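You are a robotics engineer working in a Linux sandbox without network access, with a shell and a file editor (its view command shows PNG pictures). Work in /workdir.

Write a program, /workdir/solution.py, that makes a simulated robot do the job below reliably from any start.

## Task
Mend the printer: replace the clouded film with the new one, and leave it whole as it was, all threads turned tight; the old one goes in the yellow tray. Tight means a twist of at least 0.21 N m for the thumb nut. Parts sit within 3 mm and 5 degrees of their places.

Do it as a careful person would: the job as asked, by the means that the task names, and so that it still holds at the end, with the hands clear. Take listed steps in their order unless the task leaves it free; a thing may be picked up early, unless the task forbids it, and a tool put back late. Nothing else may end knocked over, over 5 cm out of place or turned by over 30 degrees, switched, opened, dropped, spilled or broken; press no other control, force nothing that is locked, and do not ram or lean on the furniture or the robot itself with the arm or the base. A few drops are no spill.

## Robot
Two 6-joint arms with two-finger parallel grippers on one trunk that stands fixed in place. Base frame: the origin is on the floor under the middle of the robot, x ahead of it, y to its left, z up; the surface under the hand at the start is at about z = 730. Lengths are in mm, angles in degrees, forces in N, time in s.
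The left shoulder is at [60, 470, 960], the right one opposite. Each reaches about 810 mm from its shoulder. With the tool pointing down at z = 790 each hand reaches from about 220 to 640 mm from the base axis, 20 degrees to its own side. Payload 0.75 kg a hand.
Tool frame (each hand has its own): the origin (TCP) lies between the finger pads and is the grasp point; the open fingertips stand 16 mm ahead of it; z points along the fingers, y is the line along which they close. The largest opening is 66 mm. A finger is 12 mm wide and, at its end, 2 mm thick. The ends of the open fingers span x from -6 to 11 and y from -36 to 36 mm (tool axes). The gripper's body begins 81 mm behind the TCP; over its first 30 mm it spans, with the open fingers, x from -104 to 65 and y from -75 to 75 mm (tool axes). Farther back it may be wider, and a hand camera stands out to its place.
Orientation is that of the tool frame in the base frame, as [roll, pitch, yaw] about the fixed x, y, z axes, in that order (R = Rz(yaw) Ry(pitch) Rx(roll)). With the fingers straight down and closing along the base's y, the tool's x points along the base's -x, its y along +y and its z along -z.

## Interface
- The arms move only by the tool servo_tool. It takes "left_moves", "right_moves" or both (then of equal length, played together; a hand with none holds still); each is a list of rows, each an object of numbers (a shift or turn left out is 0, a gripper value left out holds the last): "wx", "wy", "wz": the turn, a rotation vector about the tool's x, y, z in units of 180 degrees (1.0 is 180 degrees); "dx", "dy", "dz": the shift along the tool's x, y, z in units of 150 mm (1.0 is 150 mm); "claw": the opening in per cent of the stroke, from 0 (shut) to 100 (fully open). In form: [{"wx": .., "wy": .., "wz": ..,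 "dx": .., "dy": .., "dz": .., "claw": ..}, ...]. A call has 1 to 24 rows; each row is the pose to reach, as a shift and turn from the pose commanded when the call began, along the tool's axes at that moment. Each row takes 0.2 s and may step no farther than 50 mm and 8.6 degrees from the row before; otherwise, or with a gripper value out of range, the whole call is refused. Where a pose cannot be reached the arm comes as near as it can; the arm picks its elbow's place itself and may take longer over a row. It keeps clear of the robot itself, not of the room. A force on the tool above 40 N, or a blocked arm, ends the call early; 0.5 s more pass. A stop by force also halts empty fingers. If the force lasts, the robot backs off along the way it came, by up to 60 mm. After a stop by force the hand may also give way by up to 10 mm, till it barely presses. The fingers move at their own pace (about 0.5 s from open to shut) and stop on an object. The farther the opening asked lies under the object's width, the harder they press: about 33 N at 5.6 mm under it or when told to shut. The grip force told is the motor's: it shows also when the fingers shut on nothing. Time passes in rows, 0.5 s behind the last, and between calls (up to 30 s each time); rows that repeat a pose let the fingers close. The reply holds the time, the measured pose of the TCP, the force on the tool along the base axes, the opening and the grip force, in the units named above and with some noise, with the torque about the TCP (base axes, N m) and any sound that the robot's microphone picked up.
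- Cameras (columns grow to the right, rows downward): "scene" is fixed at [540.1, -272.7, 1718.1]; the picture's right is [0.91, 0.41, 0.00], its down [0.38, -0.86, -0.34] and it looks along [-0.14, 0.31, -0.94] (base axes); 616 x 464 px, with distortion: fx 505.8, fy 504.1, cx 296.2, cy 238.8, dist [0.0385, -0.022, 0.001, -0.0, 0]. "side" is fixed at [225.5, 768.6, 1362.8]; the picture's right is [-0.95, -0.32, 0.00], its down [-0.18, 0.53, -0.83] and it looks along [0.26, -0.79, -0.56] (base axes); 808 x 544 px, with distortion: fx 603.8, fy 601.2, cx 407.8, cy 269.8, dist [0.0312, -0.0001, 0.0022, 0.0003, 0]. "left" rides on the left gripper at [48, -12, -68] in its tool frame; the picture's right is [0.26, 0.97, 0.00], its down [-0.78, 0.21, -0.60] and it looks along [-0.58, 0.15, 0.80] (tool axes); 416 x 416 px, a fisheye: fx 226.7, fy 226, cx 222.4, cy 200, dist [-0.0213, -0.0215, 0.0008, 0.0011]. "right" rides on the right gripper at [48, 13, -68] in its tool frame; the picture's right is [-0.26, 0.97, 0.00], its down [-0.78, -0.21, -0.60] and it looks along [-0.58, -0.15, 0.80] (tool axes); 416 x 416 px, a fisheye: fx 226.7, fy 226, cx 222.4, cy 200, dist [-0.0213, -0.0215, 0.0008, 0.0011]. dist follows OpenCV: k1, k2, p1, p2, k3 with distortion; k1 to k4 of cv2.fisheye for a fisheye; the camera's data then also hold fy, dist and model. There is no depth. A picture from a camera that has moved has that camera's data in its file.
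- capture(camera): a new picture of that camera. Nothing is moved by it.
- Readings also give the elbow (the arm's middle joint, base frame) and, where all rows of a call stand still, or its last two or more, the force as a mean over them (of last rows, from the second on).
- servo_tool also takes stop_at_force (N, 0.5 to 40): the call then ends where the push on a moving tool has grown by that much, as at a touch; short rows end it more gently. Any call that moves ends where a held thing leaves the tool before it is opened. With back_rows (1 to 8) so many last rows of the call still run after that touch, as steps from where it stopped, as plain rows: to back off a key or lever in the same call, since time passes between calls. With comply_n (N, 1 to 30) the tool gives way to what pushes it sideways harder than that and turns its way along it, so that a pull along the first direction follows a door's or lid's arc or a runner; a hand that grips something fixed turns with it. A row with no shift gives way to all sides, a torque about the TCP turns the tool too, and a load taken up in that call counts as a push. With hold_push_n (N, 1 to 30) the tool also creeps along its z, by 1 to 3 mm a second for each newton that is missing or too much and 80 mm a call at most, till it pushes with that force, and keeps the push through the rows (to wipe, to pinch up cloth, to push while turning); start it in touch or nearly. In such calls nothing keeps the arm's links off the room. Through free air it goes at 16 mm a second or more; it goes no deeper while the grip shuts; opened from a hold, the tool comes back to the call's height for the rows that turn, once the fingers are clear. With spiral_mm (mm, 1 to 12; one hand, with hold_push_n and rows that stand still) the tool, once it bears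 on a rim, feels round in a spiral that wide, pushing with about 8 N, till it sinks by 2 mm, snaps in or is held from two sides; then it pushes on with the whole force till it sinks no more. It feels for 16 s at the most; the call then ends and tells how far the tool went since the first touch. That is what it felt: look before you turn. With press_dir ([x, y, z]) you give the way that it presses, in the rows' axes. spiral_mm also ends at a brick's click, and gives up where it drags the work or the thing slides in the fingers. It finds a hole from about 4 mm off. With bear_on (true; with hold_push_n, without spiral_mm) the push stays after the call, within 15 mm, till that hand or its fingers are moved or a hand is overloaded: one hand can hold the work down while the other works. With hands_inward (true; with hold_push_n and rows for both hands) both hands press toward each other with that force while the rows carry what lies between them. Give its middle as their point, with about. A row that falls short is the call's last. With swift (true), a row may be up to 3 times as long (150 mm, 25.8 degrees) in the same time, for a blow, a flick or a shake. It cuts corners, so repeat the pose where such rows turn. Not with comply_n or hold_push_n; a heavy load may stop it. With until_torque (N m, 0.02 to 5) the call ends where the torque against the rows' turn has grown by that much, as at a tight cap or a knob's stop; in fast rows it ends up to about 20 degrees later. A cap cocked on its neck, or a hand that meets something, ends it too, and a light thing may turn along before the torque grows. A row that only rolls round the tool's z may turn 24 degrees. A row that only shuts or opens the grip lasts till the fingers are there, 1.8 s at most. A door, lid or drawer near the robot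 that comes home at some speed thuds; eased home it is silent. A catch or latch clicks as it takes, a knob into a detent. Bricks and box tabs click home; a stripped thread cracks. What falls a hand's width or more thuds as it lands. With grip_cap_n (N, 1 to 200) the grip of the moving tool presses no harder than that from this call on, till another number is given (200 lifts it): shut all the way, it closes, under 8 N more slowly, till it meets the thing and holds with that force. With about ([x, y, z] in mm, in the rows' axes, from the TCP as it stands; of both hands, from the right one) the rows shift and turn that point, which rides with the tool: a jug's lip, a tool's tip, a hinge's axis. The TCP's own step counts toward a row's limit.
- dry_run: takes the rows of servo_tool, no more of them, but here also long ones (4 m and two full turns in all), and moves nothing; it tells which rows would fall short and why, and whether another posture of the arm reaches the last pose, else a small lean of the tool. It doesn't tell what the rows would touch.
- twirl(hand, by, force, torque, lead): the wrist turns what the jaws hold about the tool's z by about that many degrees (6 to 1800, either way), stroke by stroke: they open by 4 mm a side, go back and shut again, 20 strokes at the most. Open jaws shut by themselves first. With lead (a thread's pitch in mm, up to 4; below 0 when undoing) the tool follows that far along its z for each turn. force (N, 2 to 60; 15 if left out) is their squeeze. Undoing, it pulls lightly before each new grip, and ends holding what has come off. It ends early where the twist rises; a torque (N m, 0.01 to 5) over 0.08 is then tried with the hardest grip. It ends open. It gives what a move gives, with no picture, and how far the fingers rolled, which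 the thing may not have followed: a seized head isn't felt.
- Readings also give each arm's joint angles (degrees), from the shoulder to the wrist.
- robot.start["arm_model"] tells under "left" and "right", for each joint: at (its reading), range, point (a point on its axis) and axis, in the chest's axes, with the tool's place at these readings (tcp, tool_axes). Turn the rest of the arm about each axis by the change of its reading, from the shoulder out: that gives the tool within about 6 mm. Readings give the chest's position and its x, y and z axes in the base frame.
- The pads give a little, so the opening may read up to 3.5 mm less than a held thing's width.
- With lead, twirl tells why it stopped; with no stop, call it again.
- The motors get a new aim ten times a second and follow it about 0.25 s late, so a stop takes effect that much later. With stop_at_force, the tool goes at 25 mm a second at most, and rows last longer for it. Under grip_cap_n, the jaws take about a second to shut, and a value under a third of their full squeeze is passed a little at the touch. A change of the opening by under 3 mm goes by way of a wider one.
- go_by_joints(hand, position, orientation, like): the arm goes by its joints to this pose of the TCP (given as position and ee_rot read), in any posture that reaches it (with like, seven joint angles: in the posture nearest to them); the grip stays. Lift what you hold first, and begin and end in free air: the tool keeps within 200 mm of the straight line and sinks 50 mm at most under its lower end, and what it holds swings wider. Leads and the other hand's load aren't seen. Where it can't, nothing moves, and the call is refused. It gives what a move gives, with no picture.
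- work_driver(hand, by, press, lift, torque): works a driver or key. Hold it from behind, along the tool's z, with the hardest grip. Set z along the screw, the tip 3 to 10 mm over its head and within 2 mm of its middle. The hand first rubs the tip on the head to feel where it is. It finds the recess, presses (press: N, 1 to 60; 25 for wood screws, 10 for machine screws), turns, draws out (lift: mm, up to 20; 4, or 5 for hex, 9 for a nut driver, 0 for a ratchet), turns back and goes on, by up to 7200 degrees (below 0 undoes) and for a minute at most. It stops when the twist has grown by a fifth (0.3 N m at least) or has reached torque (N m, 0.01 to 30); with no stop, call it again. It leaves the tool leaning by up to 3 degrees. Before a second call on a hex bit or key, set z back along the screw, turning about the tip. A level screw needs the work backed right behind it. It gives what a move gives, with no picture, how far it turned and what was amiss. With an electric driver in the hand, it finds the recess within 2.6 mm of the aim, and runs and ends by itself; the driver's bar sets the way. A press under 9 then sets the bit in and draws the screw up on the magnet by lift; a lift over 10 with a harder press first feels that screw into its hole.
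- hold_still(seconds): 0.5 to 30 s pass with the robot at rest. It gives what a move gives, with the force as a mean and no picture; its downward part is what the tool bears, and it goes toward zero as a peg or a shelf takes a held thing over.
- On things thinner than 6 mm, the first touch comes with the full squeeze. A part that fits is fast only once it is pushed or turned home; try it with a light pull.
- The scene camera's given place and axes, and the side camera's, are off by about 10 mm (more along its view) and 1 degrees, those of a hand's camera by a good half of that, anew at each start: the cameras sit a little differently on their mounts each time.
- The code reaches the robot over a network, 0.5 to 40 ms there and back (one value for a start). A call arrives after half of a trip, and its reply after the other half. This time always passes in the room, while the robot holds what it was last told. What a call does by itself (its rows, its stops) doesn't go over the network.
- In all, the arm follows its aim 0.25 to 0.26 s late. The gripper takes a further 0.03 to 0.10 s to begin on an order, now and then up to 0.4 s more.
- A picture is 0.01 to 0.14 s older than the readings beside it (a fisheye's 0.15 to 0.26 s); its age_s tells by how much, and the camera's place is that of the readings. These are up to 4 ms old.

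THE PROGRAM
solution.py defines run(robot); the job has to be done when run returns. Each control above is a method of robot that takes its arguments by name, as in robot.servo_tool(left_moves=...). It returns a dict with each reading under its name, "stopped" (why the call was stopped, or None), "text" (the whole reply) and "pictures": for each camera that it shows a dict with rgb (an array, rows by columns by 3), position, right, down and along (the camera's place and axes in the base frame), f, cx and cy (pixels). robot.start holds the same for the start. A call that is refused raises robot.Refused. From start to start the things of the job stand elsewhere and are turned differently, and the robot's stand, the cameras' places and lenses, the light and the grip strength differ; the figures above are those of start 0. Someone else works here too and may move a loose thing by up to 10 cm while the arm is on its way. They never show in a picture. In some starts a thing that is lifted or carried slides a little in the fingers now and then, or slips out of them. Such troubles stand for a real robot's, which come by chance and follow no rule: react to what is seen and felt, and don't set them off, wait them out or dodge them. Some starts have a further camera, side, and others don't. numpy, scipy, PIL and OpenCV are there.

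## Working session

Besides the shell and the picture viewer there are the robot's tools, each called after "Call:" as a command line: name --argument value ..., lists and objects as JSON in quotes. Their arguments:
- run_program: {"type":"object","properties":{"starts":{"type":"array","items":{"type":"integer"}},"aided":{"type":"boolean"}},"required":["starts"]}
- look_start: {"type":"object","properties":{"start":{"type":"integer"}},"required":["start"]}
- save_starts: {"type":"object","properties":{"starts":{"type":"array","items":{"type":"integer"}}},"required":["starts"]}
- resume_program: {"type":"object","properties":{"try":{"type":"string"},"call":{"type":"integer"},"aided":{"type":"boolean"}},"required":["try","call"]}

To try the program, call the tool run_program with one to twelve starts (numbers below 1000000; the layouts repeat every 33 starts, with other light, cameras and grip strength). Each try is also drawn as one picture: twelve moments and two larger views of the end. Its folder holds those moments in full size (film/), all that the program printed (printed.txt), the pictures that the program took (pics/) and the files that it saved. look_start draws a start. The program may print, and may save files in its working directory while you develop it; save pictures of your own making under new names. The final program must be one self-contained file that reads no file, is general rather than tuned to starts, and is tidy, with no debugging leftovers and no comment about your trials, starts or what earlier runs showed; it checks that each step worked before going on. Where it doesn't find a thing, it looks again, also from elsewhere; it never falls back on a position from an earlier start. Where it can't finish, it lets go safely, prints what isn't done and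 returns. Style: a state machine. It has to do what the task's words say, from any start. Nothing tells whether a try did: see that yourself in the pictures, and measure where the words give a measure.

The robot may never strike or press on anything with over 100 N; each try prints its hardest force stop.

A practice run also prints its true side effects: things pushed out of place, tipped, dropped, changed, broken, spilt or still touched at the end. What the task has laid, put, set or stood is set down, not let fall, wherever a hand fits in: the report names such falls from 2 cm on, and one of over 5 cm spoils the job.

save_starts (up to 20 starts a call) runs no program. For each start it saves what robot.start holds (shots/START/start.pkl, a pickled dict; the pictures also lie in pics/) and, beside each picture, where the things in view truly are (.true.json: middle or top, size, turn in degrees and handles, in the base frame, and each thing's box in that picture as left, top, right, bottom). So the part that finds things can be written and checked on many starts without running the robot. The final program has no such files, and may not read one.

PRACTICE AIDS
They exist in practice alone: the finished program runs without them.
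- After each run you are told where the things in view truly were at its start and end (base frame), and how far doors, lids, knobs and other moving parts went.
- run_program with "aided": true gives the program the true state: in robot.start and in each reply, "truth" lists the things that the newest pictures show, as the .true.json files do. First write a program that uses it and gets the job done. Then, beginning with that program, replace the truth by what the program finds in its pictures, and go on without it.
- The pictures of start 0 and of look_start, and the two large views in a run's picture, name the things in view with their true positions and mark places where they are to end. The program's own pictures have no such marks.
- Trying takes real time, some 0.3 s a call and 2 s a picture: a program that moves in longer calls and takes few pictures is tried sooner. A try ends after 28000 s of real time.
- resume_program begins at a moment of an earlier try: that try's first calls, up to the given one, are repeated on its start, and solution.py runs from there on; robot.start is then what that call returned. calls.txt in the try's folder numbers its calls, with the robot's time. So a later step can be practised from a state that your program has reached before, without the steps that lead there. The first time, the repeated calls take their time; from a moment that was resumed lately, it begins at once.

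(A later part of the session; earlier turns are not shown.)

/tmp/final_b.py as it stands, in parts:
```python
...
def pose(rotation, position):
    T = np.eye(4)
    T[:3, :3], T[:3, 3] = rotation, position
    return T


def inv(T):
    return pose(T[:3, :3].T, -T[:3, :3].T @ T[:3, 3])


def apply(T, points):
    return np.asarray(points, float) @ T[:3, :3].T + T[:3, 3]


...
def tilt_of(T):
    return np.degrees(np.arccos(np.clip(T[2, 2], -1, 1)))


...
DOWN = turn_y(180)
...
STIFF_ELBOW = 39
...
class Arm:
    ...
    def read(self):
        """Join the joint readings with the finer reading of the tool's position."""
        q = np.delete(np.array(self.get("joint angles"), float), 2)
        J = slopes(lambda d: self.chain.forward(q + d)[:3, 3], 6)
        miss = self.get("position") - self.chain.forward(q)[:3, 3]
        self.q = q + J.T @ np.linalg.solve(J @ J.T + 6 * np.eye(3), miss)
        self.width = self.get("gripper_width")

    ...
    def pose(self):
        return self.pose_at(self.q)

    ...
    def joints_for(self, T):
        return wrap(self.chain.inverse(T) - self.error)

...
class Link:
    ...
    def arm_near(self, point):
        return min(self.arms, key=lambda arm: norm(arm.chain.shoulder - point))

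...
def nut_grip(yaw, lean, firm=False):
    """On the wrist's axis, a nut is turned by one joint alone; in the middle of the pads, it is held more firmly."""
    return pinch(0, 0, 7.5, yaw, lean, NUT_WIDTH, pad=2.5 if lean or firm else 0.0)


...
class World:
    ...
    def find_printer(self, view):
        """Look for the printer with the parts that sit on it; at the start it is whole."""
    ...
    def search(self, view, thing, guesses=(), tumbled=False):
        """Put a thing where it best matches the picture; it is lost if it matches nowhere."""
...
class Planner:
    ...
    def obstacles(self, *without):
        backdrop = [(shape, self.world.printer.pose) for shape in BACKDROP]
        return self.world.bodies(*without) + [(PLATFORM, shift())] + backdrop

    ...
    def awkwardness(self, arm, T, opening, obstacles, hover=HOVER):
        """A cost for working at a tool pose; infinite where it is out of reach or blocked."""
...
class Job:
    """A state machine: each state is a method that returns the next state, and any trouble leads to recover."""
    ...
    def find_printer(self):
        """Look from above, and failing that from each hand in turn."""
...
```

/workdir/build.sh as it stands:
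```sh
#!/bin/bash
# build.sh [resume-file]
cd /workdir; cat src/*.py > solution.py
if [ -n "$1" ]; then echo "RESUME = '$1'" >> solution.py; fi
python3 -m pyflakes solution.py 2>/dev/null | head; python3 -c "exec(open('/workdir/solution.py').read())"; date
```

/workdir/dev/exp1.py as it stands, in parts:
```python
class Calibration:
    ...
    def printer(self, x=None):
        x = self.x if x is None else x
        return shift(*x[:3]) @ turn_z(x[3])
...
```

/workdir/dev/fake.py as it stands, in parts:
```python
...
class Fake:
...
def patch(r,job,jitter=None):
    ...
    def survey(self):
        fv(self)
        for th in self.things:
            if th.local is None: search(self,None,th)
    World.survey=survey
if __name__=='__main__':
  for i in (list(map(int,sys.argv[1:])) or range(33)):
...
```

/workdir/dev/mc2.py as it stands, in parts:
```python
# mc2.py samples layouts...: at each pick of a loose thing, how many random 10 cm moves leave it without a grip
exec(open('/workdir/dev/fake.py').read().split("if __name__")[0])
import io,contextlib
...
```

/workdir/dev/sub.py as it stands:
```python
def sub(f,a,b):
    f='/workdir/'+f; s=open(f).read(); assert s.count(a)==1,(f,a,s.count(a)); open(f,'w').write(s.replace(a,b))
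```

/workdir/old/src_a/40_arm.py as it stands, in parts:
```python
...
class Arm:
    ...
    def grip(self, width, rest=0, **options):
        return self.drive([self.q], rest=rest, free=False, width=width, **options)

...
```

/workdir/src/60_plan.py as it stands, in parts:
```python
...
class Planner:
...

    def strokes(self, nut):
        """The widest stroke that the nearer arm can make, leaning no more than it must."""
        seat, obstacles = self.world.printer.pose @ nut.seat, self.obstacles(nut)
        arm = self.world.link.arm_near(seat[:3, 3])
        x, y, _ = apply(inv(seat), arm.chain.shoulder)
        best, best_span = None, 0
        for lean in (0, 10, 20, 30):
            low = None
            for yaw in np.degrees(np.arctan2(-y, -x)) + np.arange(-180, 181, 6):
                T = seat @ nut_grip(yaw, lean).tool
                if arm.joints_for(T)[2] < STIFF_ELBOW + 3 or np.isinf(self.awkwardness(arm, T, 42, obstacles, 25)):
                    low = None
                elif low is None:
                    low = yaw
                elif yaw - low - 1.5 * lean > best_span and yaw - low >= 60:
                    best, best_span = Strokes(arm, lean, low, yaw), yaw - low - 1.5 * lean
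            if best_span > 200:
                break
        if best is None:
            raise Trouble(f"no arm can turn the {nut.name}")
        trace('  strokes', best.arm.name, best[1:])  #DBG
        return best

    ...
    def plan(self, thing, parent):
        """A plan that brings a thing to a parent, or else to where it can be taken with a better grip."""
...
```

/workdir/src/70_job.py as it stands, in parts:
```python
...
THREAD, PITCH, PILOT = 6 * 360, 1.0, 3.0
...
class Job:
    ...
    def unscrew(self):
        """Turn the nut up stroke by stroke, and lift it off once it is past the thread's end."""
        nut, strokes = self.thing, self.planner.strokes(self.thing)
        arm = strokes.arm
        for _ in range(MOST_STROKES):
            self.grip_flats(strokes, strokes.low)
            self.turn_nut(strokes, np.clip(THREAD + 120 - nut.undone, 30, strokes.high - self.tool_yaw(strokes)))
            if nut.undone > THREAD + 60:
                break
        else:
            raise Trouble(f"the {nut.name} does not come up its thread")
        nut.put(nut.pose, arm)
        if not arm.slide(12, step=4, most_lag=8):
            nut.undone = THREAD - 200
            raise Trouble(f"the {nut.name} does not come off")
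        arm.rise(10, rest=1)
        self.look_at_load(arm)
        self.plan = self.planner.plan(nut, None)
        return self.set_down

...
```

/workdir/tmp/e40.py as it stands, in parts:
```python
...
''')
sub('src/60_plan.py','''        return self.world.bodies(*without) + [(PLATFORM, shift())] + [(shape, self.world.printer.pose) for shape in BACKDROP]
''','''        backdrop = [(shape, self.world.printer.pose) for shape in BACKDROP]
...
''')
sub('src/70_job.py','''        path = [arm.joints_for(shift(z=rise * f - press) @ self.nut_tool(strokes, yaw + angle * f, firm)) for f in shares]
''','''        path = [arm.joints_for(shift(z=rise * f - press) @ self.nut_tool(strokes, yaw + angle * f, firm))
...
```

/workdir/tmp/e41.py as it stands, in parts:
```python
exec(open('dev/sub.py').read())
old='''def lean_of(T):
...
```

```bash
cd /workdir && grep -E "strokes|turned" runs/047_start720/log.txt | cut -c1-160 | awk 'NR<=22 || (NR>60 && NR<100)'
```

```text
[28 37s]   strokes left (30, np.float64(-107.52950722655206), np.float64(12.470492773447944))
[35 50s]    turned 118 to 118 z 32.3 [-12.6, 23.3, 1.7] [-0.3, 0.09, -0.21] 26.2 [-2.19 -0.34 -2.07] 12.4
[43 61s]    turned 119 to 238 z 32.7 [-11.8, 21.4, 0.2] [-0.39, 0.03, -0.21] 26.2 [-1.5  -0.48 -1.03] 12.3
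[50 72s]    turned 120 to 358 z 33.0 [-13.7, 23.8, 1.3] [-0.45, -0.03, -0.17] 26.2 [-2.38 -0.87 -2.05] 12.6
[56 81s]    turned 89 to 447 z 33.6 [-12.9, 23.2, 1.8] [-0.51, -0.28, -0.16] 26.2 [-1.12 -0.93 -0.24] 12.9
[61 89s]    turned 90 to 537 z 33.7 [-10.9, 19.1, 0.8] [-0.29, -0.12, -0.19] 26.2 [-2.29 -0.84 -1.18] 12.7
[69 100s]    turned 119 to 656 z 33.8 [-11.6, 19.9, 1.6] [-0.54, 0.13, -0.18] 26.2 [ 0.46 -0.34 -0.37] 12.4
[73 108s]    turned 90 to 746 z 34.4 [-10.8, 21.2, -0.1] [-0.42, -0.19, -0.25] 26.2 [-1.3  -0.19 -1.26] 12.3
[79 117s]    turned 90 to 835 z 34.7 [-11.7, 20.7, 0.6] [-0.38, -0.17, -0.23] 26.2 [-0.25 -0.98 -1.23] 12.2
[83 124s]    turned 90 to 926 z 34.9 [-12.1, 21.0, -0.4] [-0.39, -0.1, -0.19] 26.2 [-1.81 -0.71 -1.49] 12.8
[89 133s]    turned 89 to 1015 z 35.2 [-10.8, 20.8, 0.0] [-0.38, -0.07, -0.2] 26.2 [-1.63 -0.57 -2.46] 12.0
[94 142s]    turned 120 to 1135 z 35.1 [-12.0, 20.7, 1.1] [-0.4, -0.06, -0.22] 26.2 [-0.57 -0.41 -1.6 ] 12.6
[99 150s]    turned 91 to 1226 z 35.7 [-12.8, 22.6, 0.2] [-0.27, -0.08, -0.21] 26.2 [-1.67 -0.56 -1.85] 12.5
[104 160s]    turned 119 to 1345 z 35.8 [-6.6, 12.8, 0.2] [-0.08, -0.04, -0.14] 26.2 [-1.81 -0.45 -2.4 ] 12.3
[109 168s]    turned 91 to 1436 z 36.5 [-11.0, 20.1, 0.6] [-0.39, -0.12, -0.23] 26.2 [-1.71 -0.55 -0.94] 12.7
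[115 177s]    turned 90 to 1526 z 36.5 [-10.0, 17.8, 0.1] [-0.32, -0.07, -0.21] 26.2 [-0.87 -0.34 -1.79] 12.0
[123 188s]    turned 120 to 1646 z 36.6 [-11.8, 20.7, 0.6] [-0.37, -0.21, -0.23] 26.2 [-0.22 -0.5   0.08] 11.8
[129 198s]    turned 121 to 1767 z 36.9 [-15.0, 24.8, 1.7] [-0.25, -0.1, -0.16] 26.2 [-2.31 -0.6  -2.96] 12.2
[136 209s]    turned 120 to 1887 z 37.4 [-14.3, 24.5, 1.4] [-0.27, 0.11, -0.16] 26.2 [-1.75 -0.77 -2.41] 12.3
[141 218s]    turned 120 to 2007 z 37.6 [-15.6, 25.7, 2.2] [-0.31, 0.02, -0.15] 26.2 [-1.66 -0.78 -1.14] 12.6
[150 231s]    turned 120 to 2127 z 37.9 [-13.1, 22.0, 1.6] [-0.16, 0.0, -0.13] 26.2 [-4.83 -0.62 -5.02] 13.2
[156 241s]    turned 118 to 2245 z 38.3 [-14.5, 22.8, -0.1] [-0.3, -0.09, -0.18] 26.2 [-1.08 -0.37 -1.05] 12.2
[553 832s]    turned -119 to 14 z 31.4 [-19.6, 14.5, 1.2] [0.04, -0.62, 0.29] 26.2 [ 1.24 -0.68  0.56] -107.5
[553 832s]   strokes left (30, np.float64(-107.92499341283579), np.float64(12.075006587164204))
[561 841s]    turned -6 to 8 z 31.4 [15.4, -19.8, -1.2] [0.52, 0.21, 0.24] 26.2 [ 0.08  0.05 -0.2 ] -22.3
[562 841s]    turned -6 to 2 z 31.4 [14.1, -18.2, -1.6] [0.41, -0.1, 0.22] 26.2 [ 0.27  0.11 -0.01] -28.0
[563 842s]    turned -6 to -4 z 31.4 [13.7, -18.3, -1.3] [0.45, 0.04, 0.3] 26.2 [ 0.41 -0.08 -0.04] -33.2
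[564 843s]    turned -6 to -10 z 31.4 [13.2, -16.9, -1.2] [0.63, 0.01, 0.3] 26.2 [ 0.24  0.11 -0.09] -38.7
[565 844s]    turned -6 to -16 z 31.4 [13.8, -17.6, -1.2] [0.59, 0.02, 0.37] 26.2 [0.29 0.14 0.19] -44.1
[566 844s]    turned -6 to -22 z 31.3 [4.2, -6.3, -0.4] [0.03, -0.13, 0.19] 26.2 [0.68 0.23 0.43] -49.4
[567 845s]    turned -6 to -28 z 31.3 [-13.8, 11.6, 0.2] [-0.03, -0.55, 0.51] 26.2 [1.02 0.21 0.33] -54.0
[568 846s]    turned -6 to -34 z 31.3 [-4.5, 3.9, 3.3] [0.31, -0.21, 0.51] 26.2 [1.15 0.21 0.24] -58.8
[569 847s]    turned -6 to -40 z 31.3 [-12.2, 8.4, 2.2] [0.23, -0.62, 0.69] 26.6 [ 1.37  0.44 -0.06] -63.7
[574 850s]   strokes right (0, np.float64(-132.122339958964), np.float64(203.877660041036))
[583 865s]    turned -6 to 4 z 33.3 [-15.8, -10.6, -11.1] [0.27, -0.58, 0.15] 26.2 [-0.07  0.42  0.38] 93.2
[584 866s]    turned -6 to -2 z 33.3 [-14.8, -10.2, -10.8] [0.21, -0.4, 0.18] 26.2 [-0.05  0.42  0.35] 88.2
[585 867s]    turned -6 to -8 z 33.3 [-15.4, -11.0, -10.9] [0.19, -0.38, 0.16] 26.2 [0.   0.57 0.42] 82.9
[586 867s]    turned -6 to -14 z 33.3 [-1.5, -0.4, -7.4] [-0.22, 0.19, 0.19] 26.2 [0.06 0.61 0.41] 78.0
[587 868s]    turned -6 to -20 z 33.3 [-4.0, -3.2, -6.2] [-0.23, 0.25, 0.21] 26.2 [0.02 0.58 0.55] 73.2
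[588 869s]    turned -6 to -26 z 33.3 [-3.7, -3.3, -5.0] [-0.28, 0.31, 0.29] 26.2 [0.19 0.68 0.64] 68.4
[589 870s]    turned -6 to -32 z 33.2 [8.9, 5.2, -0.1] [-0.26, 0.32, 0.3] 26.2 [0.28 0.65 0.63] 63.8
[590 870s]    turned -6 to -38 z 33.2 [-1.6, -2.1, 0.0] [0.06, -0.17, 0.34] 26.2 [0.26 0.69 0.64] 59.5
[591 871s]    turned -6 to -44 z 33.2 [9.1, 6.0, -0.1] [-0.05, 0.17, 0.45] 26.2 [0.46 0.74 0.63] 55.4
[592 872s]    turned -6 to -50 z 33.2 [8.2, 4.9, -0.1] [0.17, -0.08, 0.49] 26.2 [0.62 0.68 0.63] 51.3
```

```bash
cd /workdir && python3 - <<'E'
import glob,re
for f in sorted(glob.glob('runs/0[2-4]*/log.txt')):
    L=open(f).read().split('\n')
    st=''
    for i,l in enumerate(L):
        if 'STATE' in l: st=l
        if 'strokes' in l: sk=l.split('strokes')[1][:12]
        m=re.search(r'least room (\S+) tilt (\S+)',l)
        if m and float(m[2])>2.5: print(f[5:18],l,sk,'|',L[i+1][:130])
        if 'printer slid' in l: print('   SLID',f[5:18],L[i-1][:90],st[:50])
E
grep -c "least room" runs/0[2-4]*/log.txt | awk -F: '$2>0{n++}END{print n}'; awk '$2>690 && $2<760' runs/046_start720/calls.txt | tr '\n' ';'
```

```text
   SLID 021_start117/ [286 419s]   look right q 0.69 202 [-0.53 -0.52 -5.18 -0.16  0.66 -0.08] [282 415s] STATE mount right thumb nut cpu 47
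   SLID 021_start126/ [343 505s]   look right q 0.72 225 [-0.08 -0.63 -4.32 -0.53 -0.23 -0.09] [333 495s] STATE mount right thumb nut cpu 47
   SLID 022_start135/ [322 480s]   look right q 0.84 248 [ 0.92  0.34 -3.35  0.08  0.5  -0.3 ] [317 469s] STATE mount right thumb nut cpu 64
   SLID 022_start135/ [333 490s]   look right q 0.89 189 [ 6.34 -0.72 -0.69 -0.27  0.23 -4.17] [331 487s] STATE screw_on right thumb nut cpu 66
   SLID 022_start136/ [468 618s]   look left q 0.74 145 [-1.33  0.74 -4.98 -0.34  0.62 -0.06] [463 610s] STATE mount left thumb nut cpu 61
   SLID 022_start136/ [478 628s]   look left q 0.79 179 [-5.17  0.29 -0.16 -0.43  0.45 -2.88] [476 624s] STATE screw_on left thumb nut cpu 63
   SLID 022_start136/ [480 632s]   look left q 0.75 161 [ 3.98  0.09 -0.12 -0.26  0.53  2.71] [476 624s] STATE screw_on left thumb nut cpu 63
   SLID 022_start137/ [296 427s]   look right q 0.76 174 [ 3.37 -0.37 -0.68 -0.27  0.59 -1.92] [294 423s] STATE screw_on right thumb nut cpu 57
   SLID 022_start137/ [298 432s]   look right q 0.76 200 [-3.36  0.01 -0.25  0.13  0.55  1.55] [294 423s] STATE screw_on right thumb nut cpu 57
   SLID 022_start137/ [441 592s]   look left q 0.77 170 [-5.39  0.31 -0.87 -0.37  1.   -2.65] [439 588s] STATE screw_on left thumb nut cpu 68
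   SLID 022_start137/ [443 597s]   look left q 0.75 172 [ 4.28  0.02 -0.17 -0.23  0.69  2.54] [439 588s] STATE screw_on left thumb nut cpu 68
   SLID 022_start141/ [297 434s]   look right q 0.66 150 [ 4.83 -1.1  -0.78 -0.62  0.61 -2.67] [295 430s] STATE screw_on right thumb nut cpu 50
   SLID 022_start141/ [299 440s]   look right q 0.57 183 [-4.14  0.06  1.12 -0.65  0.    1.8 ] [295 430s] STATE screw_on right thumb nut cpu 50
   SLID 022_start141/ [360 534s]   look left q 0.76 197 [ 0.29  0.3  -4.25 -0.54  1.16  0.57] [356 528s] STATE mount left thumb nut cpu 57
   SLID 022_start142/ [381 555s]   look right q 0.67 157 [ 4.77 -1.29 -1.65 -0.58  0.71 -2.81] [379 551s] STATE screw_on right thumb nut cpu 59
   SLID 022_start142/ [383 560s]   look right q 0.67 187 [-4.36  0.23  0.86 -0.17  0.03  2.27] [379 551s] STATE screw_on right thumb nut cpu 59
   SLID 022_start144/ [281 402s]   look right q 0.75 145 [ 2.22 -0.44 -0.56  0.1   0.37 -1.58] [279 398s] STATE screw_on right thumb nut cpu 49
   SLID 022_start144/ [469 604s]   look left q 0.72 160 [-0.2   0.67 -6.47 -0.13  0.97  0.23] [464 593s] STATE mount left thumb nut cpu 59
   SLID 022_start146/ [257 386s]   look right q 0.73 235 [-0.01 -2.12 -5.84 -0.43 -0.23 -0.28] [253 380s] STATE mount right thumb nut cpu 49
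   SLID 022_start146/ [269 397s]   look right q 0.75 169 [ 6.64 -0.63 -0.37 -0.41 -0.15 -4.04] [267 393s] STATE screw_on right thumb nut cpu 51
   SLID 022_start147/ [296 451s]   look right q 0.81 167 [ 4.99 -0.67 -0.96 -0.26  0.03 -3.24] [294 447s] STATE screw_on right thumb nut cpu 60
   SLID 022_start147/ [298 455s]   look right q 0.82 183 [-4.26 -0.14  0.36  0.23 -0.06  2.92] [294 447s] STATE screw_on right thumb nut cpu 60
   SLID 022_start147/ [410 593s]   look left q 0.78 178 [-3.07  0.03 -0.17 -0.08  0.66 -1.88] [408 589s] STATE screw_on left thumb nut cpu 70
   SLID 022_start149/ [438 588s]   look left q 0.74 248 [-4.58  0.17  0.04 -0.46  0.2  -2.46] [436 584s] STATE screw_on left thumb nut cpu 57
   SLID 022_start149/ [440 593s]   look left q 0.78 188 [ 3.74  0.04 -0.24 -0.35  0.44  2.31] [436 584s] STATE screw_on left thumb nut cpu 57
   SLID 023_start185/ [285 427s]   look right q 0.74 150 [ 4.62 -1.41 -2.22 -0.91  0.46 -3.12] [283 423s] STATE screw_on right thumb nut cpu 52
   SLID 023_start185/ [287 432s]   look right q 0.66 172 [-4.39  0.05  1.1   0.04  0.1   2.74] [283 423s] STATE screw_on right thumb nut cpu 52
   SLID 023_start188/ [285 417s]   look right q 0.74 165 [ 5.66 -0.43 -0.38 -0.43 -0.41 -3.18] [283 412s] STATE screw_on right thumb nut cpu 52
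   SLID 023_start188/ [287 421s]   look right q 0.73 229 [-4.73  0.04  0.34  0.4  -0.32  2.75] [283 412s] STATE screw_on right thumb nut cpu 52
   SLID 023_start188/ [331 501s]   look left q 0.75 177 [-0.78 -0.16 -4.77  0.57  0.05 -0.17] [327 494s] STATE mount left thumb nut cpu 59
   SLID 023_start190/ [284 430s]   look right q 0.67 141 [ 5.69 -1.1  -0.71 -0.27  0.05 -3.65] [282 426s] STATE screw_on right thumb nut cpu 52
   SLID 023_start190/ [286 435s]   look right q 0.63 181 [-5.14  0.29  0.48  0.42  0.47  2.99] [282 426s] STATE screw_on right thumb nut cpu 52
   SLID 023_start191/ [321 501s]   look right q 0.78 176 [ 4.17 -0.17 -0.94  0.11  0.28 -2.81] [319 497s] STATE screw_on right thumb nut cpu 61
   SLID 023_start191/ [323 506s]   look right q 0.69 191 [-4.23 -0.17  0.3   0.38  0.37  2.38] [319 497s] STATE screw_on right thumb nut cpu 61
   SLID 023_start193/ [334 522s]   look left q 0.77 162 [-4.33 -0.02 -0.33 -0.61  0.87 -2.21] [332 518s] STATE screw_on left thumb nut cpu 65
   SLID 023_start193/ [336 527s]   look left q 0.79 197 [ 3.57 -0.07  0.41 -0.18  0.08  2.16] [332 518s] STATE screw_on left thumb nut cpu 65
   SLID 024_start198/ [364 533s]   look right q 0.65 148 [ 5.75 -0.86 -0.95 -0.36  0.24 -3.28] [362 529s] STATE screw_on right thumb nut cpu 78
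   SLID 024_start198/ [414 623s]   look left q 0.70 172 [-0.5  -0.11 -4.18 -0.01  0.01  0.01] [409 615s] STATE mount left thumb nut cpu 87
   SLID 029_start603/ [366 580s]   look left q 0.83 206 [-3.7   0.17  0.15 -0.09 -0.15 -2.23] [364 576s] STATE screw_on left thumb nut cpu 72
   SLID 029_start603/ [368 585s]   look left q 0.82 185 [ 3.42 -0.02 -0.41  0.01  0.4   2.33] [364 576s] STATE screw_on left thumb nut cpu 72
   SLID 029_start604/ [384 571s]   look right q 0.72 174 [ 5.2  -0.46 -0.57  0.02  0.12 -3.24] [382 567s] STATE screw_on right thumb nut cpu 68
   SLID 029_start604/ [386 576s]   look right q 0.71 193 [-4.79 -0.02  0.02  0.4   0.44  2.43] [382 567s] STATE screw_on right thumb nut cpu 68
   SLID 029_start605/ [299 447s]   look right q 0.75 172 [ 3.43 -0.73 -0.61 -0.68  0.47 -2.02] [297 442s] STATE screw_on right thumb nut cpu 63
   SLID 029_start605/ [301 451s]   look right q 0.68 171 [-2.9   0.18  1.   -0.17 -0.18  1.56] [297 442s] STATE screw_on right thumb nut cpu 63
   SLID 029_start605/ [367 560s]   look left q 0.77 167 [-5.2  -0.02 -0.12 -0.45  0.68 -3.31] [365 556s] STATE screw_on left thumb nut cpu 74
   SLID 029_start605/ [369 564s]   look left q 0.71 146 [ 4.27  0.2  -0.31 -0.32  0.29  3.09] [365 556s] STATE screw_on left thumb nut cpu 74
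   SLID 029_start606/ [239 358s]   look right q 0.99 141 [-1.34  1.56 -8.35  0.56  0.3  -0.27] [235 352s] STATE mount frame cpu 42
   SLID 029_start606/ [245 362s]   look right q 0.99 121 [ 0.22 -0.19  4.38  0.53 -0.12  0.15] [235 352s] STATE mount frame cpu 42
   SLID 029_start610/ [342 534s]   look right q 0.69 213 [-0.82 -0.44 -3.99  0.05  0.08 -0.04] [337 525s] STATE mount right thumb nut cpu 66
   SLID 029_start610/ [353 544s]   look right q 0.70 163 [ 6.68 -0.83 -0.86 -0.19  0.24 -4.14] [351 540s] STATE screw_on right thumb nut cpu 68
   SLID 029_start610/ [355 549s]   look right q 0.70 151 [-5.94  0.28  0.05  0.32  0.12  3.5 ] [351 540s] STATE screw_on right thumb nut cpu 68
   SLID 030_start201/ [373 646s]   look right q 0.74 152 [ 5.33 -1.14 -2.06 -0.47  0.91 -3.43] [371 642s] STATE screw_on right thumb nut cpu 171
   SLID 030_start201/ [375 651s]   look right q 0.71 201 [-5.08 -0.01  0.09  0.11  0.4   3.11] [371 642s] STATE screw_on right thumb nut cpu 171
   SLID 030_start201/ [428 743s]   look left q 0.76 182 [-5.06 -0.19  0.39  0.1   0.45 -3.31] [426 739s] STATE screw_on left thumb nut cpu 181
   SLID 030_start201/ [430 747s]   look left q 0.67 169 [ 4.04  0.67 -1.49  0.26  0.74  2.95] [426 739s] STATE screw_on left thumb nut cpu 181
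   SLID 030_start203/ [431 672s]   look left q 0.71 149 [-1.78  0.03 -0.25 -0.15  0.83 -1.25] [429 668s] STATE screw_on left thumb nut cpu 108
   SLID 031_start204/ [345 537s]   look right q 0.77 171 [ 6.17 -0.65 -0.69  0.21  0.5  -3.93] [343 533s] STATE screw_on right thumb nut cpu 85
   SLID 031_start204/ [419 655s]   look right q 0.79 185 [-6.31 -0.02 -0.23 -0.02  0.39 -4.11] [417 651s] STATE screw_on left thumb nut cpu 97
   SLID 031_start204/ [421 660s]   look right q 0.86 140 [ 5.19  0.7  -0.16  0.17 -0.31  3.43] [417 651s] STATE screw_on left thumb nut cpu 97
   SLID 031_start206/ [401 594s]   look right q 0.71 161 [ 2.49  0.01 -0.    0.19  0.19 -1.63] [399 590s] STATE screw_on right thumb nut cpu 125
   SLID 031_start206/ [403 599s]   look right q 0.77 227 [-0.58  0.89  0.31 -0.02 -0.67  2.26] [399 590s] STATE screw_on right thumb nut cpu 125
   SLID 032_start205/ [495 794s]   look left q 0.76 165 [-5.68  0.65  0.32  0.65 -0.58 -3.88] [493 790s] STATE screw_on left thumb nut cpu 129
   SLID 032_start205/ [497 799s]   look left q 0.71 155 [ 4.86  0.18 -0.52  0.46 -0.41  3.3 ] [493 790s] STATE screw_on left thumb nut cpu 129
   SLID 032_start208/ [262 405s]   look right q 1.00 149 [ 2.66  2.06  6.13  0.56 -0.75 -0.14] [250 385s] STATE pick frame cpu 33
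   SLID 032_start211/ [289 476s]   look right q 0.68 174 [ 6.33 -0.83 -1.08 -0.2  -0.08 -4.28] [287 472s] STATE screw_on right thumb nut cpu 76
037_start208/ [431 0s]   least room -0.1 tilt 5.5  right (0, n | [432 648s]    turned -122 to 2038 z 38.3 [3.5, 1.8, 13.0] [-0.01, 0.01, 0.06] 26.4 [ 0.55 -0.91 -4.43] 80.6
039_start217/ [463 725s]   least room 0.2 tilt 4.1  right (0, n | [464 728s]    turned -137 to 2023 z 37.9 [8.6, 8.2, 17.5] [-0.49, 0.32, 0.11] 26.3 [ 0.49 -0.49 -2.53] 77.3
039_start220/ [402 714s]   least room 1.5 tilt 2.9  right (0, n | [403 717s]    turned -132 to 2028 z 38.3 [-7.9, -8.2, 17.0] [-0.07, -0.31, 0.13] 26.2 [ 1.83 -0.33 -1.43] 78.2
042_start702/ [285 687s]   least room 3.9 tilt 2.7  left (0, np | [286 690s]   reply servo_tool ['stopped in row 7 (left hand): the force on the tool passed its limit at 40 N (the readings are fro
047_start719/ [420 646s]   least room 23.8 tilt 8.5  left (20, n | [421 649s]   reply servo_tool ['stopped in row 11 (left hand): the force on the tool passed its limit at 40 N (the readings are fr
   SLID 047_start719/ [429 657s]   look left q 0.90 258 [ 2.82  1.86  0.35  0.29 -0.05 -1.37] [427 654s] STATE screw_on left thumb nut cpu 72
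13
465 690.2 s servo_tool;466 690.9 s servo_tool;467 690.9 s capture;468 692.0 s servo_tool;469 692.8 s servo_tool;470 692.8 s capture;471 695.6 s servo_tool;472 696.3 s servo_tool;473 697.0 s servo_tool;474 698.3 s servo_tool;475 699.6 s servo_tool;476 700.4 s go_by_joints;477 700.4 s capture;478 702.9 s servo_tool;479 703.0 s capture;480 706.2 s servo_tool;481 706.3 s capture;482 708.1 s servo_tool;483 709.0 s servo_tool;484 712.2 s servo_tool;485 712.2 s capture;486 715.7 s servo_tool;487 715.7 s capture;488 716.9 s servo_tool;489 717.9 s servo_tool;490 721.0 s servo_tool;491 721.1 s capture;492 725.0 s servo_tool;493 725.1 s capture;494 726.4 s servo_tool;495 730.1 s servo_tool;496 730.1 s capture;497 733.7 s servo_tool;498 733.7 s capture;499 735.0 s servo_tool;500 735.7 s servo_tool;501 736.7 s servo_tool;502 739.6 s servo_tool;503 743.4 s servo_tool;504 743.4 s capture;505 744.5 s servo_tool;506 745.3 s servo_tool;507 746.2 s servo_tool;508 749.5 s servo_tool;509 752.7 s servo_tool;510 752.7 s capture;511 753.9 s servo_tool;512 754.6 s servo_tool;513 755.4 s servo_tool;514 756.1 s servo_tool;515 757.1 s servo_tool;
```

```bash
cd /workdir && cat src/50_world.py | grep -v "#DBG"
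```

```text
# ---------------------------------------------------------------------------
# Where things are
# ---------------------------------------------------------------------------


def room_in(cells):
    """For each cell of the grid, the distance to the nearest one that is not among these."""
    return cv2.distanceTransform(np.uint8(cells), cv2.DIST_L2, 3) * CELL


def footprint(bodies):
    """The cells of the grid that bodies stand on."""
    covered = np.zeros(GRID.shape[:2], np.uint8)
    for shape, T in bodies:
        cells = (apply(T, np.concatenate(shape.hulls))[:, :2] - GRID[0, 0]) / CELL
        cv2.fillConvexPoly(covered, cv2.convexHull(np.int32(cells[:, ::-1].round())), 1)
    return covered > 0


class Printer:
    """A Kalman filter on the printer's place (x, y, z, yaw) and on each joint's offset and play."""
    OFFSET = np.array([1.3, 0.8, 0.8, 3.5, 1.5, 4.5])
    PLAY = np.array([0.12, 0.08, 0.08, 0.2, 0.2, 0.15])

    def __init__(self, arms):
        self.arms, self.lost = arms, True
        self.x = np.r_[0, 0, TABLE + DECK, np.zeros(25)]
        self.P = np.diag(np.square(np.r_[0, 0, 4, 0, np.tile(np.r_[self.OFFSET, self.PLAY], 2)]))

    @property
    def pose(self):
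        return shift(*self.x[:3]) @ turn_z(self.x[3])

    def error(self, arm, x):
        return x[4:].reshape(2, 2, 6)[self.arms.index(arm)].sum(0)

    def may_have_slid(self, distance):
        self.P[[0, 1, 3], [0, 1, 3]] += np.square([distance, distance, 0.3 * distance])

    def put_roughly(self, T):
        self.x[[0, 1, 3]], self.lost = (*T[:2, 3], yaw_of(T)), False
        self.P[[0, 1, 3], [0, 1, 3]] += np.square([30, 30, 6])

    def may_have_played(self, arm):
        play = 10 + 12 * self.arms.index(arm) + np.arange(6)
        keep = np.ones(len(self.x))
        keep[play] = 0.5
        self.x *= keep
        self.P *= np.outer(keep, keep)
        self.P[play, play] += 0.75 * self.PLAY ** 2
        arm.error = self.error(arm, self.x)

    def observe(self, arm, view, group, others, start=None):
        """Match the printer to a hand camera's picture, and learn from it if it matches."""
        def seen(x):
            return inv(arm.chain.forward(arm.q + self.error(arm, x)) @ arm.mount) @ shift(*x[:3]) @ turn_z(x[3])

        expected = inv(seen(self.x))
        H = slopes(lambda d: untwist(expected @ seen(self.x + d)), len(self.x))
        belief = np.linalg.inv(4 * H @ self.P @ H.T + np.diag([1, 1, 1, 0.1, 0.1, 0.1]))
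        fit = Fit(view, group, self.pose, belief, others, 6 if start is None else 14, start)
        miss = untwist(inv(self.pose) @ fit.pose)
        if fit.count > 30 and fit.quality > (0.45 if fit.count > 120 else 0.55):
            noise = np.linalg.inv(fit.information / 8 + 1e-4 * np.eye(6)) + np.diag([0.02] * 3 + [0.002] * 3)
            if miss @ np.linalg.solve(H @ self.P @ H.T + noise, miss) > 16:
                self.may_have_slid(3)
            gain = self.P @ H.T @ np.linalg.inv(H @ self.P @ H.T + noise)
            self.x += gain @ miss
            self.P -= gain @ H @ self.P
            self.P = (self.P + self.P.T) / 2
            for each in self.arms:
                each.error = self.error(each, self.x)
            view.pose, self.lost = arm.pose @ arm.mount, False
            return True
        return False


class Thing:
    """A loose part. Its pose is kept relative to its parent: the printer, an arm, or None for the room.

    A nut is fast when it is tight, and undone by so many degrees from there.
    """

    def __init__(self, name, shape, period, seat=None, grips=()):
        self.name, self.shape, self.period, self.seat, self.grips = name, shape, period, seat, grips
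        self.colour = shape.materials[0]
        self.parent = self.local = None
        self.lost, self.shows_from_above, self.fallen = True, False, False
        self.fast, self.undone = True, 0.0

    @property
    def mounted(self):
        return isinstance(self.parent, Printer)

    @property
    def seated(self):
        return self.mounted and self.undone < 40

    @property
    def pose(self):
        return self.local if self.parent is None else self.parent.pose @ self.local

    @property
    def holes(self):
        return [(0, 0, 0)] if self.shape is NUT else [(0, -STUD_Y, 0), (0, STUD_Y, 0)]

    def tumbles(self):
        """How it may lie after a fall, relative to a level pose."""
        if self.shape is NUT:
            return [shift(), NUT.tipped(180, 0), *NUT_ON_ITS_SIDE]
        tips = [(0, 0), *product((10, 22), range(0, 360, 45)), *product((40, 60), range(0, 360, 90))]
        return [shift(z=z) @ self.shape.tipped(*tip) for tip in tips for z in (0, 14)]

    def least_turned(self, T, before):
        """Of the poses in which the thing looks as it does at T, the one nearest to another."""
        return T @ turn_z(self.period * round(yaw_of(inv(T) @ before) / self.period))

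    def put(self, T, parent=None):
        self.parent, self.local = parent, twist(untwist(T if parent is None else inv(parent.pose) @ T))
        self.lost = False


class World:
    """What the cameras have shown of the printer, its parts, the tray and the free mat."""

    def __init__(self, link):
        self.link, self.printer = link, None
        self.nuts = [Thing(f"{name} thumb nut", NUT, 30, shift(0, y, FRAME_TOP), NUT_GRIPS)
                     for name, y in (("left", STUD_Y), ("right", -STUD_Y))]
        self.frame = Thing("frame", FRAME, 180, shift(z=FILM_TOP), FRAME_GRIPS)
        self.old_film = Thing("clouded film", OLD_FILM, 360, shift(), FILM_GRIPS)
        self.new_film = Thing("new film", NEW_FILM, 360, shift(), FILM_GRIPS)
        self.tray = Thing("tray", TRAY, 180)
        self.things = [*self.nuts, self.frame, self.old_film, self.new_film, self.tray]
        self.mat, self.bare = np.zeros((2, *GRID.shape[:2]), bool)

    @property
    def table(self):
        return self.printer.pose[2, 3] - DECK

    def bodies(self, *without):
        known = [(t.shape, t.pose) for t in self.things if t.local is not None and t not in without]
        return known + [(PRINTER, self.printer.pose)] * (self.printer not in without)

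    def held_by(self, arm):
        return next((t for t in self.things if t.parent is arm), None)

    def in_tray(self, thing):
        if thing.lost or self.tray.lost or thing.parent:
            return False
        return (np.abs(apply(inv(self.tray.pose) @ thing.pose, thing.shape.points)) < (80, 120, 32)).all()

    def strays(self):
        """The loose parts that lie on or under something else, the uppermost first."""
        loose = [t for t in self.things if t.grips and t.parent is None and t.local is not None
                 and not (t is self.old_film and self.in_tray(t))]
        piled = [t for t in loose if (footprint([(t.shape, t.pose)]) & footprint(self.bodies(t))).sum() > 30]
        return sorted(piled, key=lambda t: -apply(t.pose, t.shape.points)[:, 2].mean())

    def on_studs(self, thing):
        """Whether a stud reaches into one of a part's holes."""
        x, y, z = apply(inv(self.printer.pose) @ thing.pose, thing.holes).T
        return ((np.hypot(x, abs(y) - STUD_Y) < (4 if thing.shape is NUT else 8)) & (z < STUD_TOP - 2)).any()

    def find_printer(self, view):
        """Look for the printer with the parts that sit on it; at the start it is whole."""
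        parts = [*self.nuts, self.frame, self.old_film]
        group, others = [(PRINTER, shift())] + [(t.shape, t.seat) for t in parts], []
        if self.printer:
            group, others = self.printer_group()
        fits = [Fit(view, group, T @ turn_z(yaw), spread((20, 20, 10, 2, 2, 10)), others, 14 if view.fisheye else 4)
                for T in propose(view, group[1:], TABLE + DECK, 180, count=2) for yaw in (0, 180)]
        fits = [fit for fit in fits if fit.quality > 0.5]
        if self.printer:
            fits = [fit for fit in fits if norm(untwist(inv(self.printer.pose) @ fit.pose)) < 140]
        elif fits:
            self.printer = Printer(self.link.arms)
            for part in parts:
                part.parent, part.local, part.lost = self.printer, part.seat, False
        if fits:
            self.printer.put_roughly(max(fits, key=lambda fit: fit.count).pose)
        return bool(fits)

    def printer_group(self):
        """The printer with the parts that sit on it, and all the other bodies."""
        parts = [t for t in self.things if t.parent is self.printer and t.local is t.seat]
        group = [(t.shape, t.seat) for t in parts] or [(SCREEN, shift())]
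        return [(PRINTER, shift())] + group, self.bodies(self.printer, *parts)

    def look(self, arm, at_printer=False, first=False):
        """A picture from a hand. Where the printer shows in it, it corrects the hand's and the printer's pose."""
        self.printer.may_have_played(arm)
        self.printer.may_have_slid(0.2)
        view = self.link.capture(arm.name)
        group, others = self.printer_group()
        P = self.printer.pose
        start = aim_roughly(view, [(shape, P @ T) for shape, T in group]) @ P if first else None
        found = self.printer.observe(arm, view, group, others, start)
        if at_printer and not found:
            self.printer.may_have_slid(30)
            starts = [P] + [T @ turn_z(180 * (abs(wrap(yaw_of(T) - yaw_of(P))) > 90))
                            for T in propose(view, group, P[2, 3], 360)]
            if not any(self.printer.observe(arm, view, group, others, T) for T in starts):
                self.printer.lost = True
                raise Trouble("the printer is not where it was")
        return view

    def measure(self, view, thing, sigmas, starts=(np.eye(4),), frame=np.eye(4)):
        """Match a thing close to where it is thought to be; sigmas and starts are given in a frame fixed to it."""
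        guess, belief, best = thing.pose, spread(sigmas, frame), None
        for start in starts:
            fit = Fit(view, [(thing.shape, shift())], guess, belief, self.bodies(thing), 14,
                      guess @ frame @ start @ inv(frame))
            best = fit if best is None or fit.count * fit.quality > best.count * best.quality else best
            if best.quality > 0.85:
                break
        if best.quality < 0.5 or best.count < 20 or not self.looks_like(view, thing, best.pose):
            return False
        thing.put(best.pose, thing.parent)
        return True

    def measure_held(self, view, thing):
        """Match a held thing, which may have slid or swung between the pads."""
        starts = [shift(z=z) @ turn_y(angle) for angle in (0, 8, -8, 18, -18, 30, -30) for z in (0, 7)]
        return self.measure(view, thing, (4, 1, 4, 1.5, 6, 1.5), starts, inv(thing.local) @ shift(*PAD))

    def locate(self, view, thing):
        """Match a thing that the hands don't hold where it was; if that is not convincing, in the whole picture."""
        guesses = [thing.pose @ turn_z(yaw) for yaw in (0, 15 if thing.shape is NUT else 4, -4)]
        return self.search(view, thing, guesses, thing.fallen)

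    def looks_like(self, view, thing, T):
        others = self.bodies(thing)
        if thing.colour == BLUE and (agreement(view, [(OLD_FILM, T)], others, CREAM) > 0.4) != (thing is self.old_film):
            return False
        return agreement(view, [(thing.shape, T)], others, thing.colour) > (0.2 if thing.colour == BLACK else 0.45)

    def candidates(self, view, thing):
        """Poses at which a picture may show a thing: on the table, or on the printer."""
        others, P = self.bodies(thing), self.printer.pose
        alike = view.covered([apply(T, hull) for shape, T in others for hull in shape.hulls_of(thing.colour)])
        deck = footprint([(PRINTER, P)])
        for floor, area in ((self.table, ~deck & ~footprint([(shape, P) for shape in BACKDROP])), (P[2, 3], deck)):
            yield from propose(view, [(thing.shape, shift())], floor, thing.period, alike, area)
        if thing.seat is not None and view.fisheye:
            yield P @ thing.seat

    def search(self, view, thing, guesses=(), tumbled=False):
        """Put a thing where it best matches the picture; it is lost if it matches nowhere."""
        others, best, best_score = self.bodies(thing), None, 0
        slack = 5 if tumbled else 1 if view.fisheye else 0.1
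        sigmas = (10, 10, slack * (0.5 if tumbled and thing.shape is NUT else 2), slack, slack, 10)
        starts = chain(guesses, self.candidates(view, thing))
        if tumbled:
            starts = [T @ tumble for tumble, T in product(thing.tumbles(), starts)]
        for T in starts:
            if any(shape is thing.shape and norm((place - T)[:3, 3]) < 20 for shape, place in others):
                continue
            belief = spread(sigmas, inv(T) @ shift(*T[:3, 3]))
            fit = Fit(view, [(thing.shape, shift())], T, belief, others, 14 if view.fisheye else 4)
            moved = 100
            if thing.local is not None:
                fit.pose = thing.least_turned(fit.pose, thing.pose)
                moved = norm(untwist(inv(thing.pose) @ fit.pose))
            least_quality = 0.5 if view.fisheye and (moved > 5 or fit.count < 90) else 0.4
            score = fit.count * fit.quality * (fit.quality > least_quality) / (1 + moved / 200)
            if score > best_score and self.looks_like(view, thing, fit.pose):
                best, best_score = fit, score
                if fit.quality > 0.88 and view.fisheye and (fit.count > 100 or not tumbled):
                    break
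        thing.lost = best is None
        if best:
            self.place(thing, self.tab_side(view, thing, best.pose) if thing.colour == BLUE else best.pose)
        return not thing.lost

    def tab_side(self, view, film, T):
        """A film's pose, turned round if its tab shows on the other side."""
        here, opposite = (agreement(view, [(TAB, T @ turn_z(yaw))], self.bodies(film), BLUE) for yaw in (0, 180))
        return T @ turn_z(180) if opposite > here + 0.4 else T

    def place(self, thing, T):
        """Note where a thing was seen: in its place on the printer, or loose."""
        thing.put(T)
        if thing.seat is not None:
            off = thing.least_turned(inv(self.printer.pose @ thing.seat) @ T, shift())
            if norm(off[:2, 3]) < 4 and tilt_of(off) < 3:
                if thing.shape is NUT and -3 < off[2, 3] < 9:
                    thing.put(T, self.printer)
                elif abs(off[2, 3]) < 3 and abs(yaw_of(off)) < 3:
                    thing.parent, thing.local = self.printer, thing.seat

    def survey(self):
        """See from above whether the loose things that no arm hides still lie where they did."""
        view = self.overview()
        for thing in self.things:
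            if thing.local is None:
                self.search(view, thing)
            elif thing.parent is None and not thing.lost:
                pixels = view.project(apply(inv(view.pose) @ thing.pose, thing.shape.points))
                if (view.at(view.free, pixels) > 0).mean() > 0.6:
                    before, showed = thing.pose, thing.shows_from_above
                    thing.shows_from_above = self.search(view, thing, [before])
                    then, now = (view.project(apply(inv(view.pose) @ T, thing.shape.middle))
                                 for T in (before, thing.pose))
                    if norm(now - then) < 0.013 * view.focal[0]:
                        thing.local, thing.lost = before, showed and not thing.shows_from_above

    def overview(self):
        """A picture from the scene camera, whose pose is set by the printer; it also renews the free table."""
        view = self.link.capture("scene")
        if self.link.scene_camera is None:
            P = self.printer.pose
            group, others = self.printer_group()
            belief = spread((8, 8, 15, 1, 1, 1), inv(P) @ view.pose)
            for T in propose(view, group[1:], P[2, 3], 180, count=1):
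                fit = Fit(view, group, P, belief, others, 4, shift(*(T - P)[:3, 3]) @ P)
                if fit.quality > 0.5 and norm((fit.pose - P)[:3, 3]) < 80:
                    view.pose = self.link.scene_camera = P @ inv(fit.pose) @ view.pose
        labels, light, seen = (view.from_above(a, self.table) for a in (view.labels, view.image[..., 1], view.free > 0))
        self.mat[seen] = labels[seen] == GREEN
        uneven = cv2.morphologyEx(light, cv2.MORPH_GRADIENT, np.ones((3, 3))) > 0.12 * light
        off_mat = room_in(room_in(self.mat) < 15) - 15
        self.bare[seen] = (self.mat | (labels == OTHER) & (off_mat < 120) & (~uneven | (off_mat < 8)))[seen]
        return view
```

```bash
cd /workdir && export OMP_NUM_THREADS=1 OPENBLAS_NUM_THREADS=1 && cat > dev/spans.py <<'E'
exec(open('/workdir/dev/fake.py').read().split("if __name__")[0])
trace=lambda *a:None
seen=set()
for i in range(33):
    r=Fake(i);job=Job(r);patch(r,job);w=job.world;p=job.planner;w.find_printer(None);w.survey()
    key=tuple(w.printer.x[:2].round())
    if key in seen: continue
    seen.add(key)
    for nut in w.nuts:
        seat,obs=w.printer.pose@nut.seat,p.obstacles(nut);arm=w.link.arm_near(seat[:3,3]);x,y,_=apply(inv(seat),arm.chain.shoulder)
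        yaws=np.degrees(np.arctan2(-y,-x))+np.arange(-180,181,6)
        if arm.joints_for(seat@nut_grip(0,0).tool)[2]>56: continue
        print(i,key,nut.name,arm.name,'dist %.0f'%np.hypot(x,y),'elbow0 %.0f'%arm.joints_for(seat@nut_grip(0,0).tool)[2])
        for lean in (0,10,20,30,40):
            Ts=[seat@nut_grip(a,lean).tool for a in yaws];el=np.array([arm.joints_for(T)[2] for T in Ts]);ok=np.array([np.isfinite(p.awkwardness(arm,T,42,obs,25)) for T in Ts])
            def span(m):
                b=c=0
                for v in m: c=c+1 if v else 0;b=max(b,c)
                return max(b-1,0)*6
            print('    lean',lean,[span(ok&(el>=t)) for t in (42,45,48,51,54)])
E
python3 dev/spans.py; sed -n '/285 687s/,+12p' runs/042_start702/log.txt | cut -c1-200
```

```text
1 (np.float64(433.0), np.float64(-125.0)) left thumb nut right dist 570 elbow0 47
    lean 0 [336, 336, 0, 0, 0]
    lean 10 [192, 180, 168, 144, 132]
    lean 20 [126, 126, 120, 114, 108]
    lean 30 [126, 120, 120, 114, 114]
    lean 40 [72, 72, 72, 66, 66]
2 (np.float64(383.0), np.float64(-75.0)) left thumb nut left dist 561 elbow0 52
    lean 0 [336, 336, 336, 336, 0]
    lean 10 [228, 216, 192, 180, 156]
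    lean 20 [192, 192, 180, 168, 168]
    lean 30 [180, 180, 180, 168, 168]
    lean 40 [78, 78, 72, 72, 66]
7 (np.float64(433.0), np.float64(75.0)) right thumb nut right dist 592 elbow0 30
    lean 0 [0, 0, 0, 0, 0]
    lean 10 [120, 108, 84, 60, 24]
    lean 20 [144, 144, 132, 120, 108]
    lean 30 [156, 144, 144, 132, 132]
    lean 40 [156, 144, 144, 144, 132]
10 (np.float64(483.0), np.float64(-75.0)) left thumb nut left dist 624 elbow0 11
    lean 0 [0, 0, 0, 0, 0]
    lean 10 [0, 0, 0, 0, 0]
    lean 20 [84, 84, 72, 60, 36]
    lean 30 [120, 108, 108, 96, 96]
    lean 40 [132, 120, 120, 108, 108]
16 (np.float64(433.0), np.float64(-75.0)) left thumb nut left dist 592 elbow0 30
    lean 0 [0, 0, 0, 0, 0]
    lean 10 [120, 108, 84, 60, 24]
    lean 20 [144, 144, 132, 120, 108]
    lean 30 [156, 144, 144, 132, 132]
    lean 40 [156, 144, 144, 144, 132]
18 (np.float64(383.0), np.float64(75.0)) right thumb nut right dist 561 elbow0 52
    lean 0 [336, 336, 336, 336, 0]
    lean 10 [228, 216, 192, 180, 156]
    lean 20 [192, 192, 180, 168, 168]
    lean 30 [180, 180, 180, 168, 168]
    lean 40 [78, 78, 72, 72, 66]
24 (np.float64(483.0), np.float64(75.0)) right thumb nut right dist 624 elbow0 11
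    lean 0 [0, 0, 0, 0, 0]
    lean 10 [0, 0, 0, 0, 0]
    lean 20 [96, 84, 72, 60, 36]
    lean 30 [120, 108, 108, 96, 96]
    lean 40 [132, 120, 120, 108, 108]
[285 687s]   look left q 0.73 149 [-0.3   1.06 -0.49  0.2   0.39  0.11]
[285 687s]   measure left thumb nut q 1.00 51 [ 1.44 -0.24 -0.32  0.31 -1.26  0.13] err [ 3.8 -1.5 -0. ] -0 tilt 0
[285 687s]   offsets [-0.26 -1.13 -3.58] lean [ 0.04 -0.56]
[285 687s] STATE screw_on left thumb nut cpu 17
[285 687s]   strokes left (0, np.float64(-215.9612886366486), np.float64(120.03871136335141))
[285 687s]   least room 3.9 tilt 2.7
[286 690s]   reply servo_tool ['stopped in row 7 (left hand): the force on the tool passed its limit at 40 N (the readings are from after the stop); the commanded pose is now the measured one']
[286 690s] TROUBLE stopped in row 7 (left hand): the force on the tool passed its limit at 40 N (the readings are from after the stop); the commanded pose is now the measured one
[286 690s] STATE recover left thumb nut cpu 17
[291 694s] STATE decide left thumb nut cpu 17
[292 694s]   search scene clouded film q 0.96 45 [362.27 191.63 729.56] -90 tilt 0 err [ 4.3 21.6 -4.4] 180 tilt 0
[292 694s]   tab 0.03 0.83
[292 694s]   search scene tray q 0.72 48 [359.53 180.2  729.11] 90 tilt 0 err [ 4.5  3.2 -0.9] 89 tilt 0
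```

```bash
cd /workdir && export OMP_NUM_THREADS=1 OPENBLAS_NUM_THREADS=1 && rm -rf old/s47 && cp -r src old/s47 && python3 - <<'E'
exec(open('dev/sub.py').read())
sub('src/60_plan.py','''    def strokes(self, nut):
        """The widest stroke that the nearer arm can make, leaning no more than it must."""''','''    def strokes(self, nut, grip=None):
        """The widest stroke that the nearer arm can make, leaning as in a given grip, or else no more than it must."""''')
sub('src/60_plan.py','''        for lean in (0, 10, 20, 30):
            low = None
''','''        for lean in [round(tilt_of(grip.tool @ DOWN))] if grip else (0, 10, 20, 30):
            low, least_bend = None, STIFF_ELBOW + (10 if lean else 5)
''')
sub('src/60_plan.py','''arm.joints_for(T)[2] < STIFF_ELBOW + 3 or''','''arm.joints_for(T)[2] < least_bend or''')
sub('src/70_job.py','''        nut, strokes = self.thing, self.planner.strokes(self.thing)
        nut.undone = min(nut.undone, THREAD)''','''        nut, strokes = self.thing, self.planner.strokes(self.thing, self.plan and self.plan.grip)
        nut.undone = min(nut.undone, THREAD)''')
E
./build.sh; (python3 dev/fake.py 1 7 10 16 24 26 27 13 | cut -c1-120 &  python3 dev/fake.py 2 18 29 31 32 0 | cut -c1-120; wait) | grep -v "^The new film"
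```

```text
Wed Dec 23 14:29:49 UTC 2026
2 [383. -75.] sim 440 cpu 5 [('l', 0, 336), ('r', 0, 336)] [('l', -15, 0, -116, 120, 0), ('r', 75, 0, -143, -60, 120), (
18 [383.  75.] sim 464 cpu 7 [('l', 0, 336), ('r', 0, 336)] [('l', -15, 0, -116, 120, 0), ('r', 75, 0, -62, -270, 120), 
29 [433.  75.] sim 558 cpu 6 [('l', 0, 336), ('r', 20, 132)] [('l', -15, 0, -121, 120, 30), ('r', -15, 20, 41, -165, 90)
31 [383.  25.] sim 434 cpu 6 [('l', 0, 336), ('r', 0, 336)] [('l', -15, 0, -116, 125, 0), ('r', 75, 0, -125, -100, 120),
32 [433. -75.] sim 547 cpu 6 [('l', 20, 132), ('r', 0, 336)] [('l', -105, 20, -130, 90, 90), ('r', 75, 0, 5, -195, 90), 
0 [433. -25.] sim 444 cpu 6 [('l', 0, 336), ('r', 0, 336)] [('l', -15, 0, -148, 115, 90), ('r', 75, 0, -157, 10, 120), (
1 [ 433. -125.] sim 436 cpu 6 [('r', 0, 336), ('r', 0, 336)] [('r', 75, 0, -130, 110, 120), ('r', 75, 0, 131, -250, 90),
7 [433.  75.] sim 558 cpu 6 [('l', 0, 336), ('r', 20, 132)] [('l', -15, 0, -121, 120, 30), ('r', -15, 20, 14, -165, 90),
10 [483. -75.] sim 569 cpu 5 [('l', 30, 108), ('r', 0, 336)] [('l', -75, 30, -117, 120, 60), ('r', 75, 0, 63, -195, 90),
16 [433. -75.] sim 553 cpu 6 [('l', 20, 132), ('r', 0, 336)] [('l', -105, 20, -130, 90, 90), ('r', 75, 0, 41, -195, 90),
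24 [483.  75.] sim 586 cpu 5 [('l', 0, 336), ('r', 30, 108)] [('l', -15, 0, -198, 165, 120), ('r', 15, 30, -45, -165, 60
26 [433. -75.] sim 543 cpu 6 [('l', 20, 132), ('r', 0, 336)] [('l', -105, 20, -130, 90, 90), ('r', 75, 0, -139, -75, 120
27 [483. -75.] sim 565 cpu 5 [('l', 30, 108), ('r', 0, 336)] [('l', -75, 30, -117, 120, 60), ('r', 75, 0, -135, -180, 12
13 [ 433. -125.] sim 427 cpu 7 [('r', 0, 336), ('r', 0, 336)] [('r', 75, 0, -130, 110, 120), ('r', 75, 0, -130, -100, 12
```

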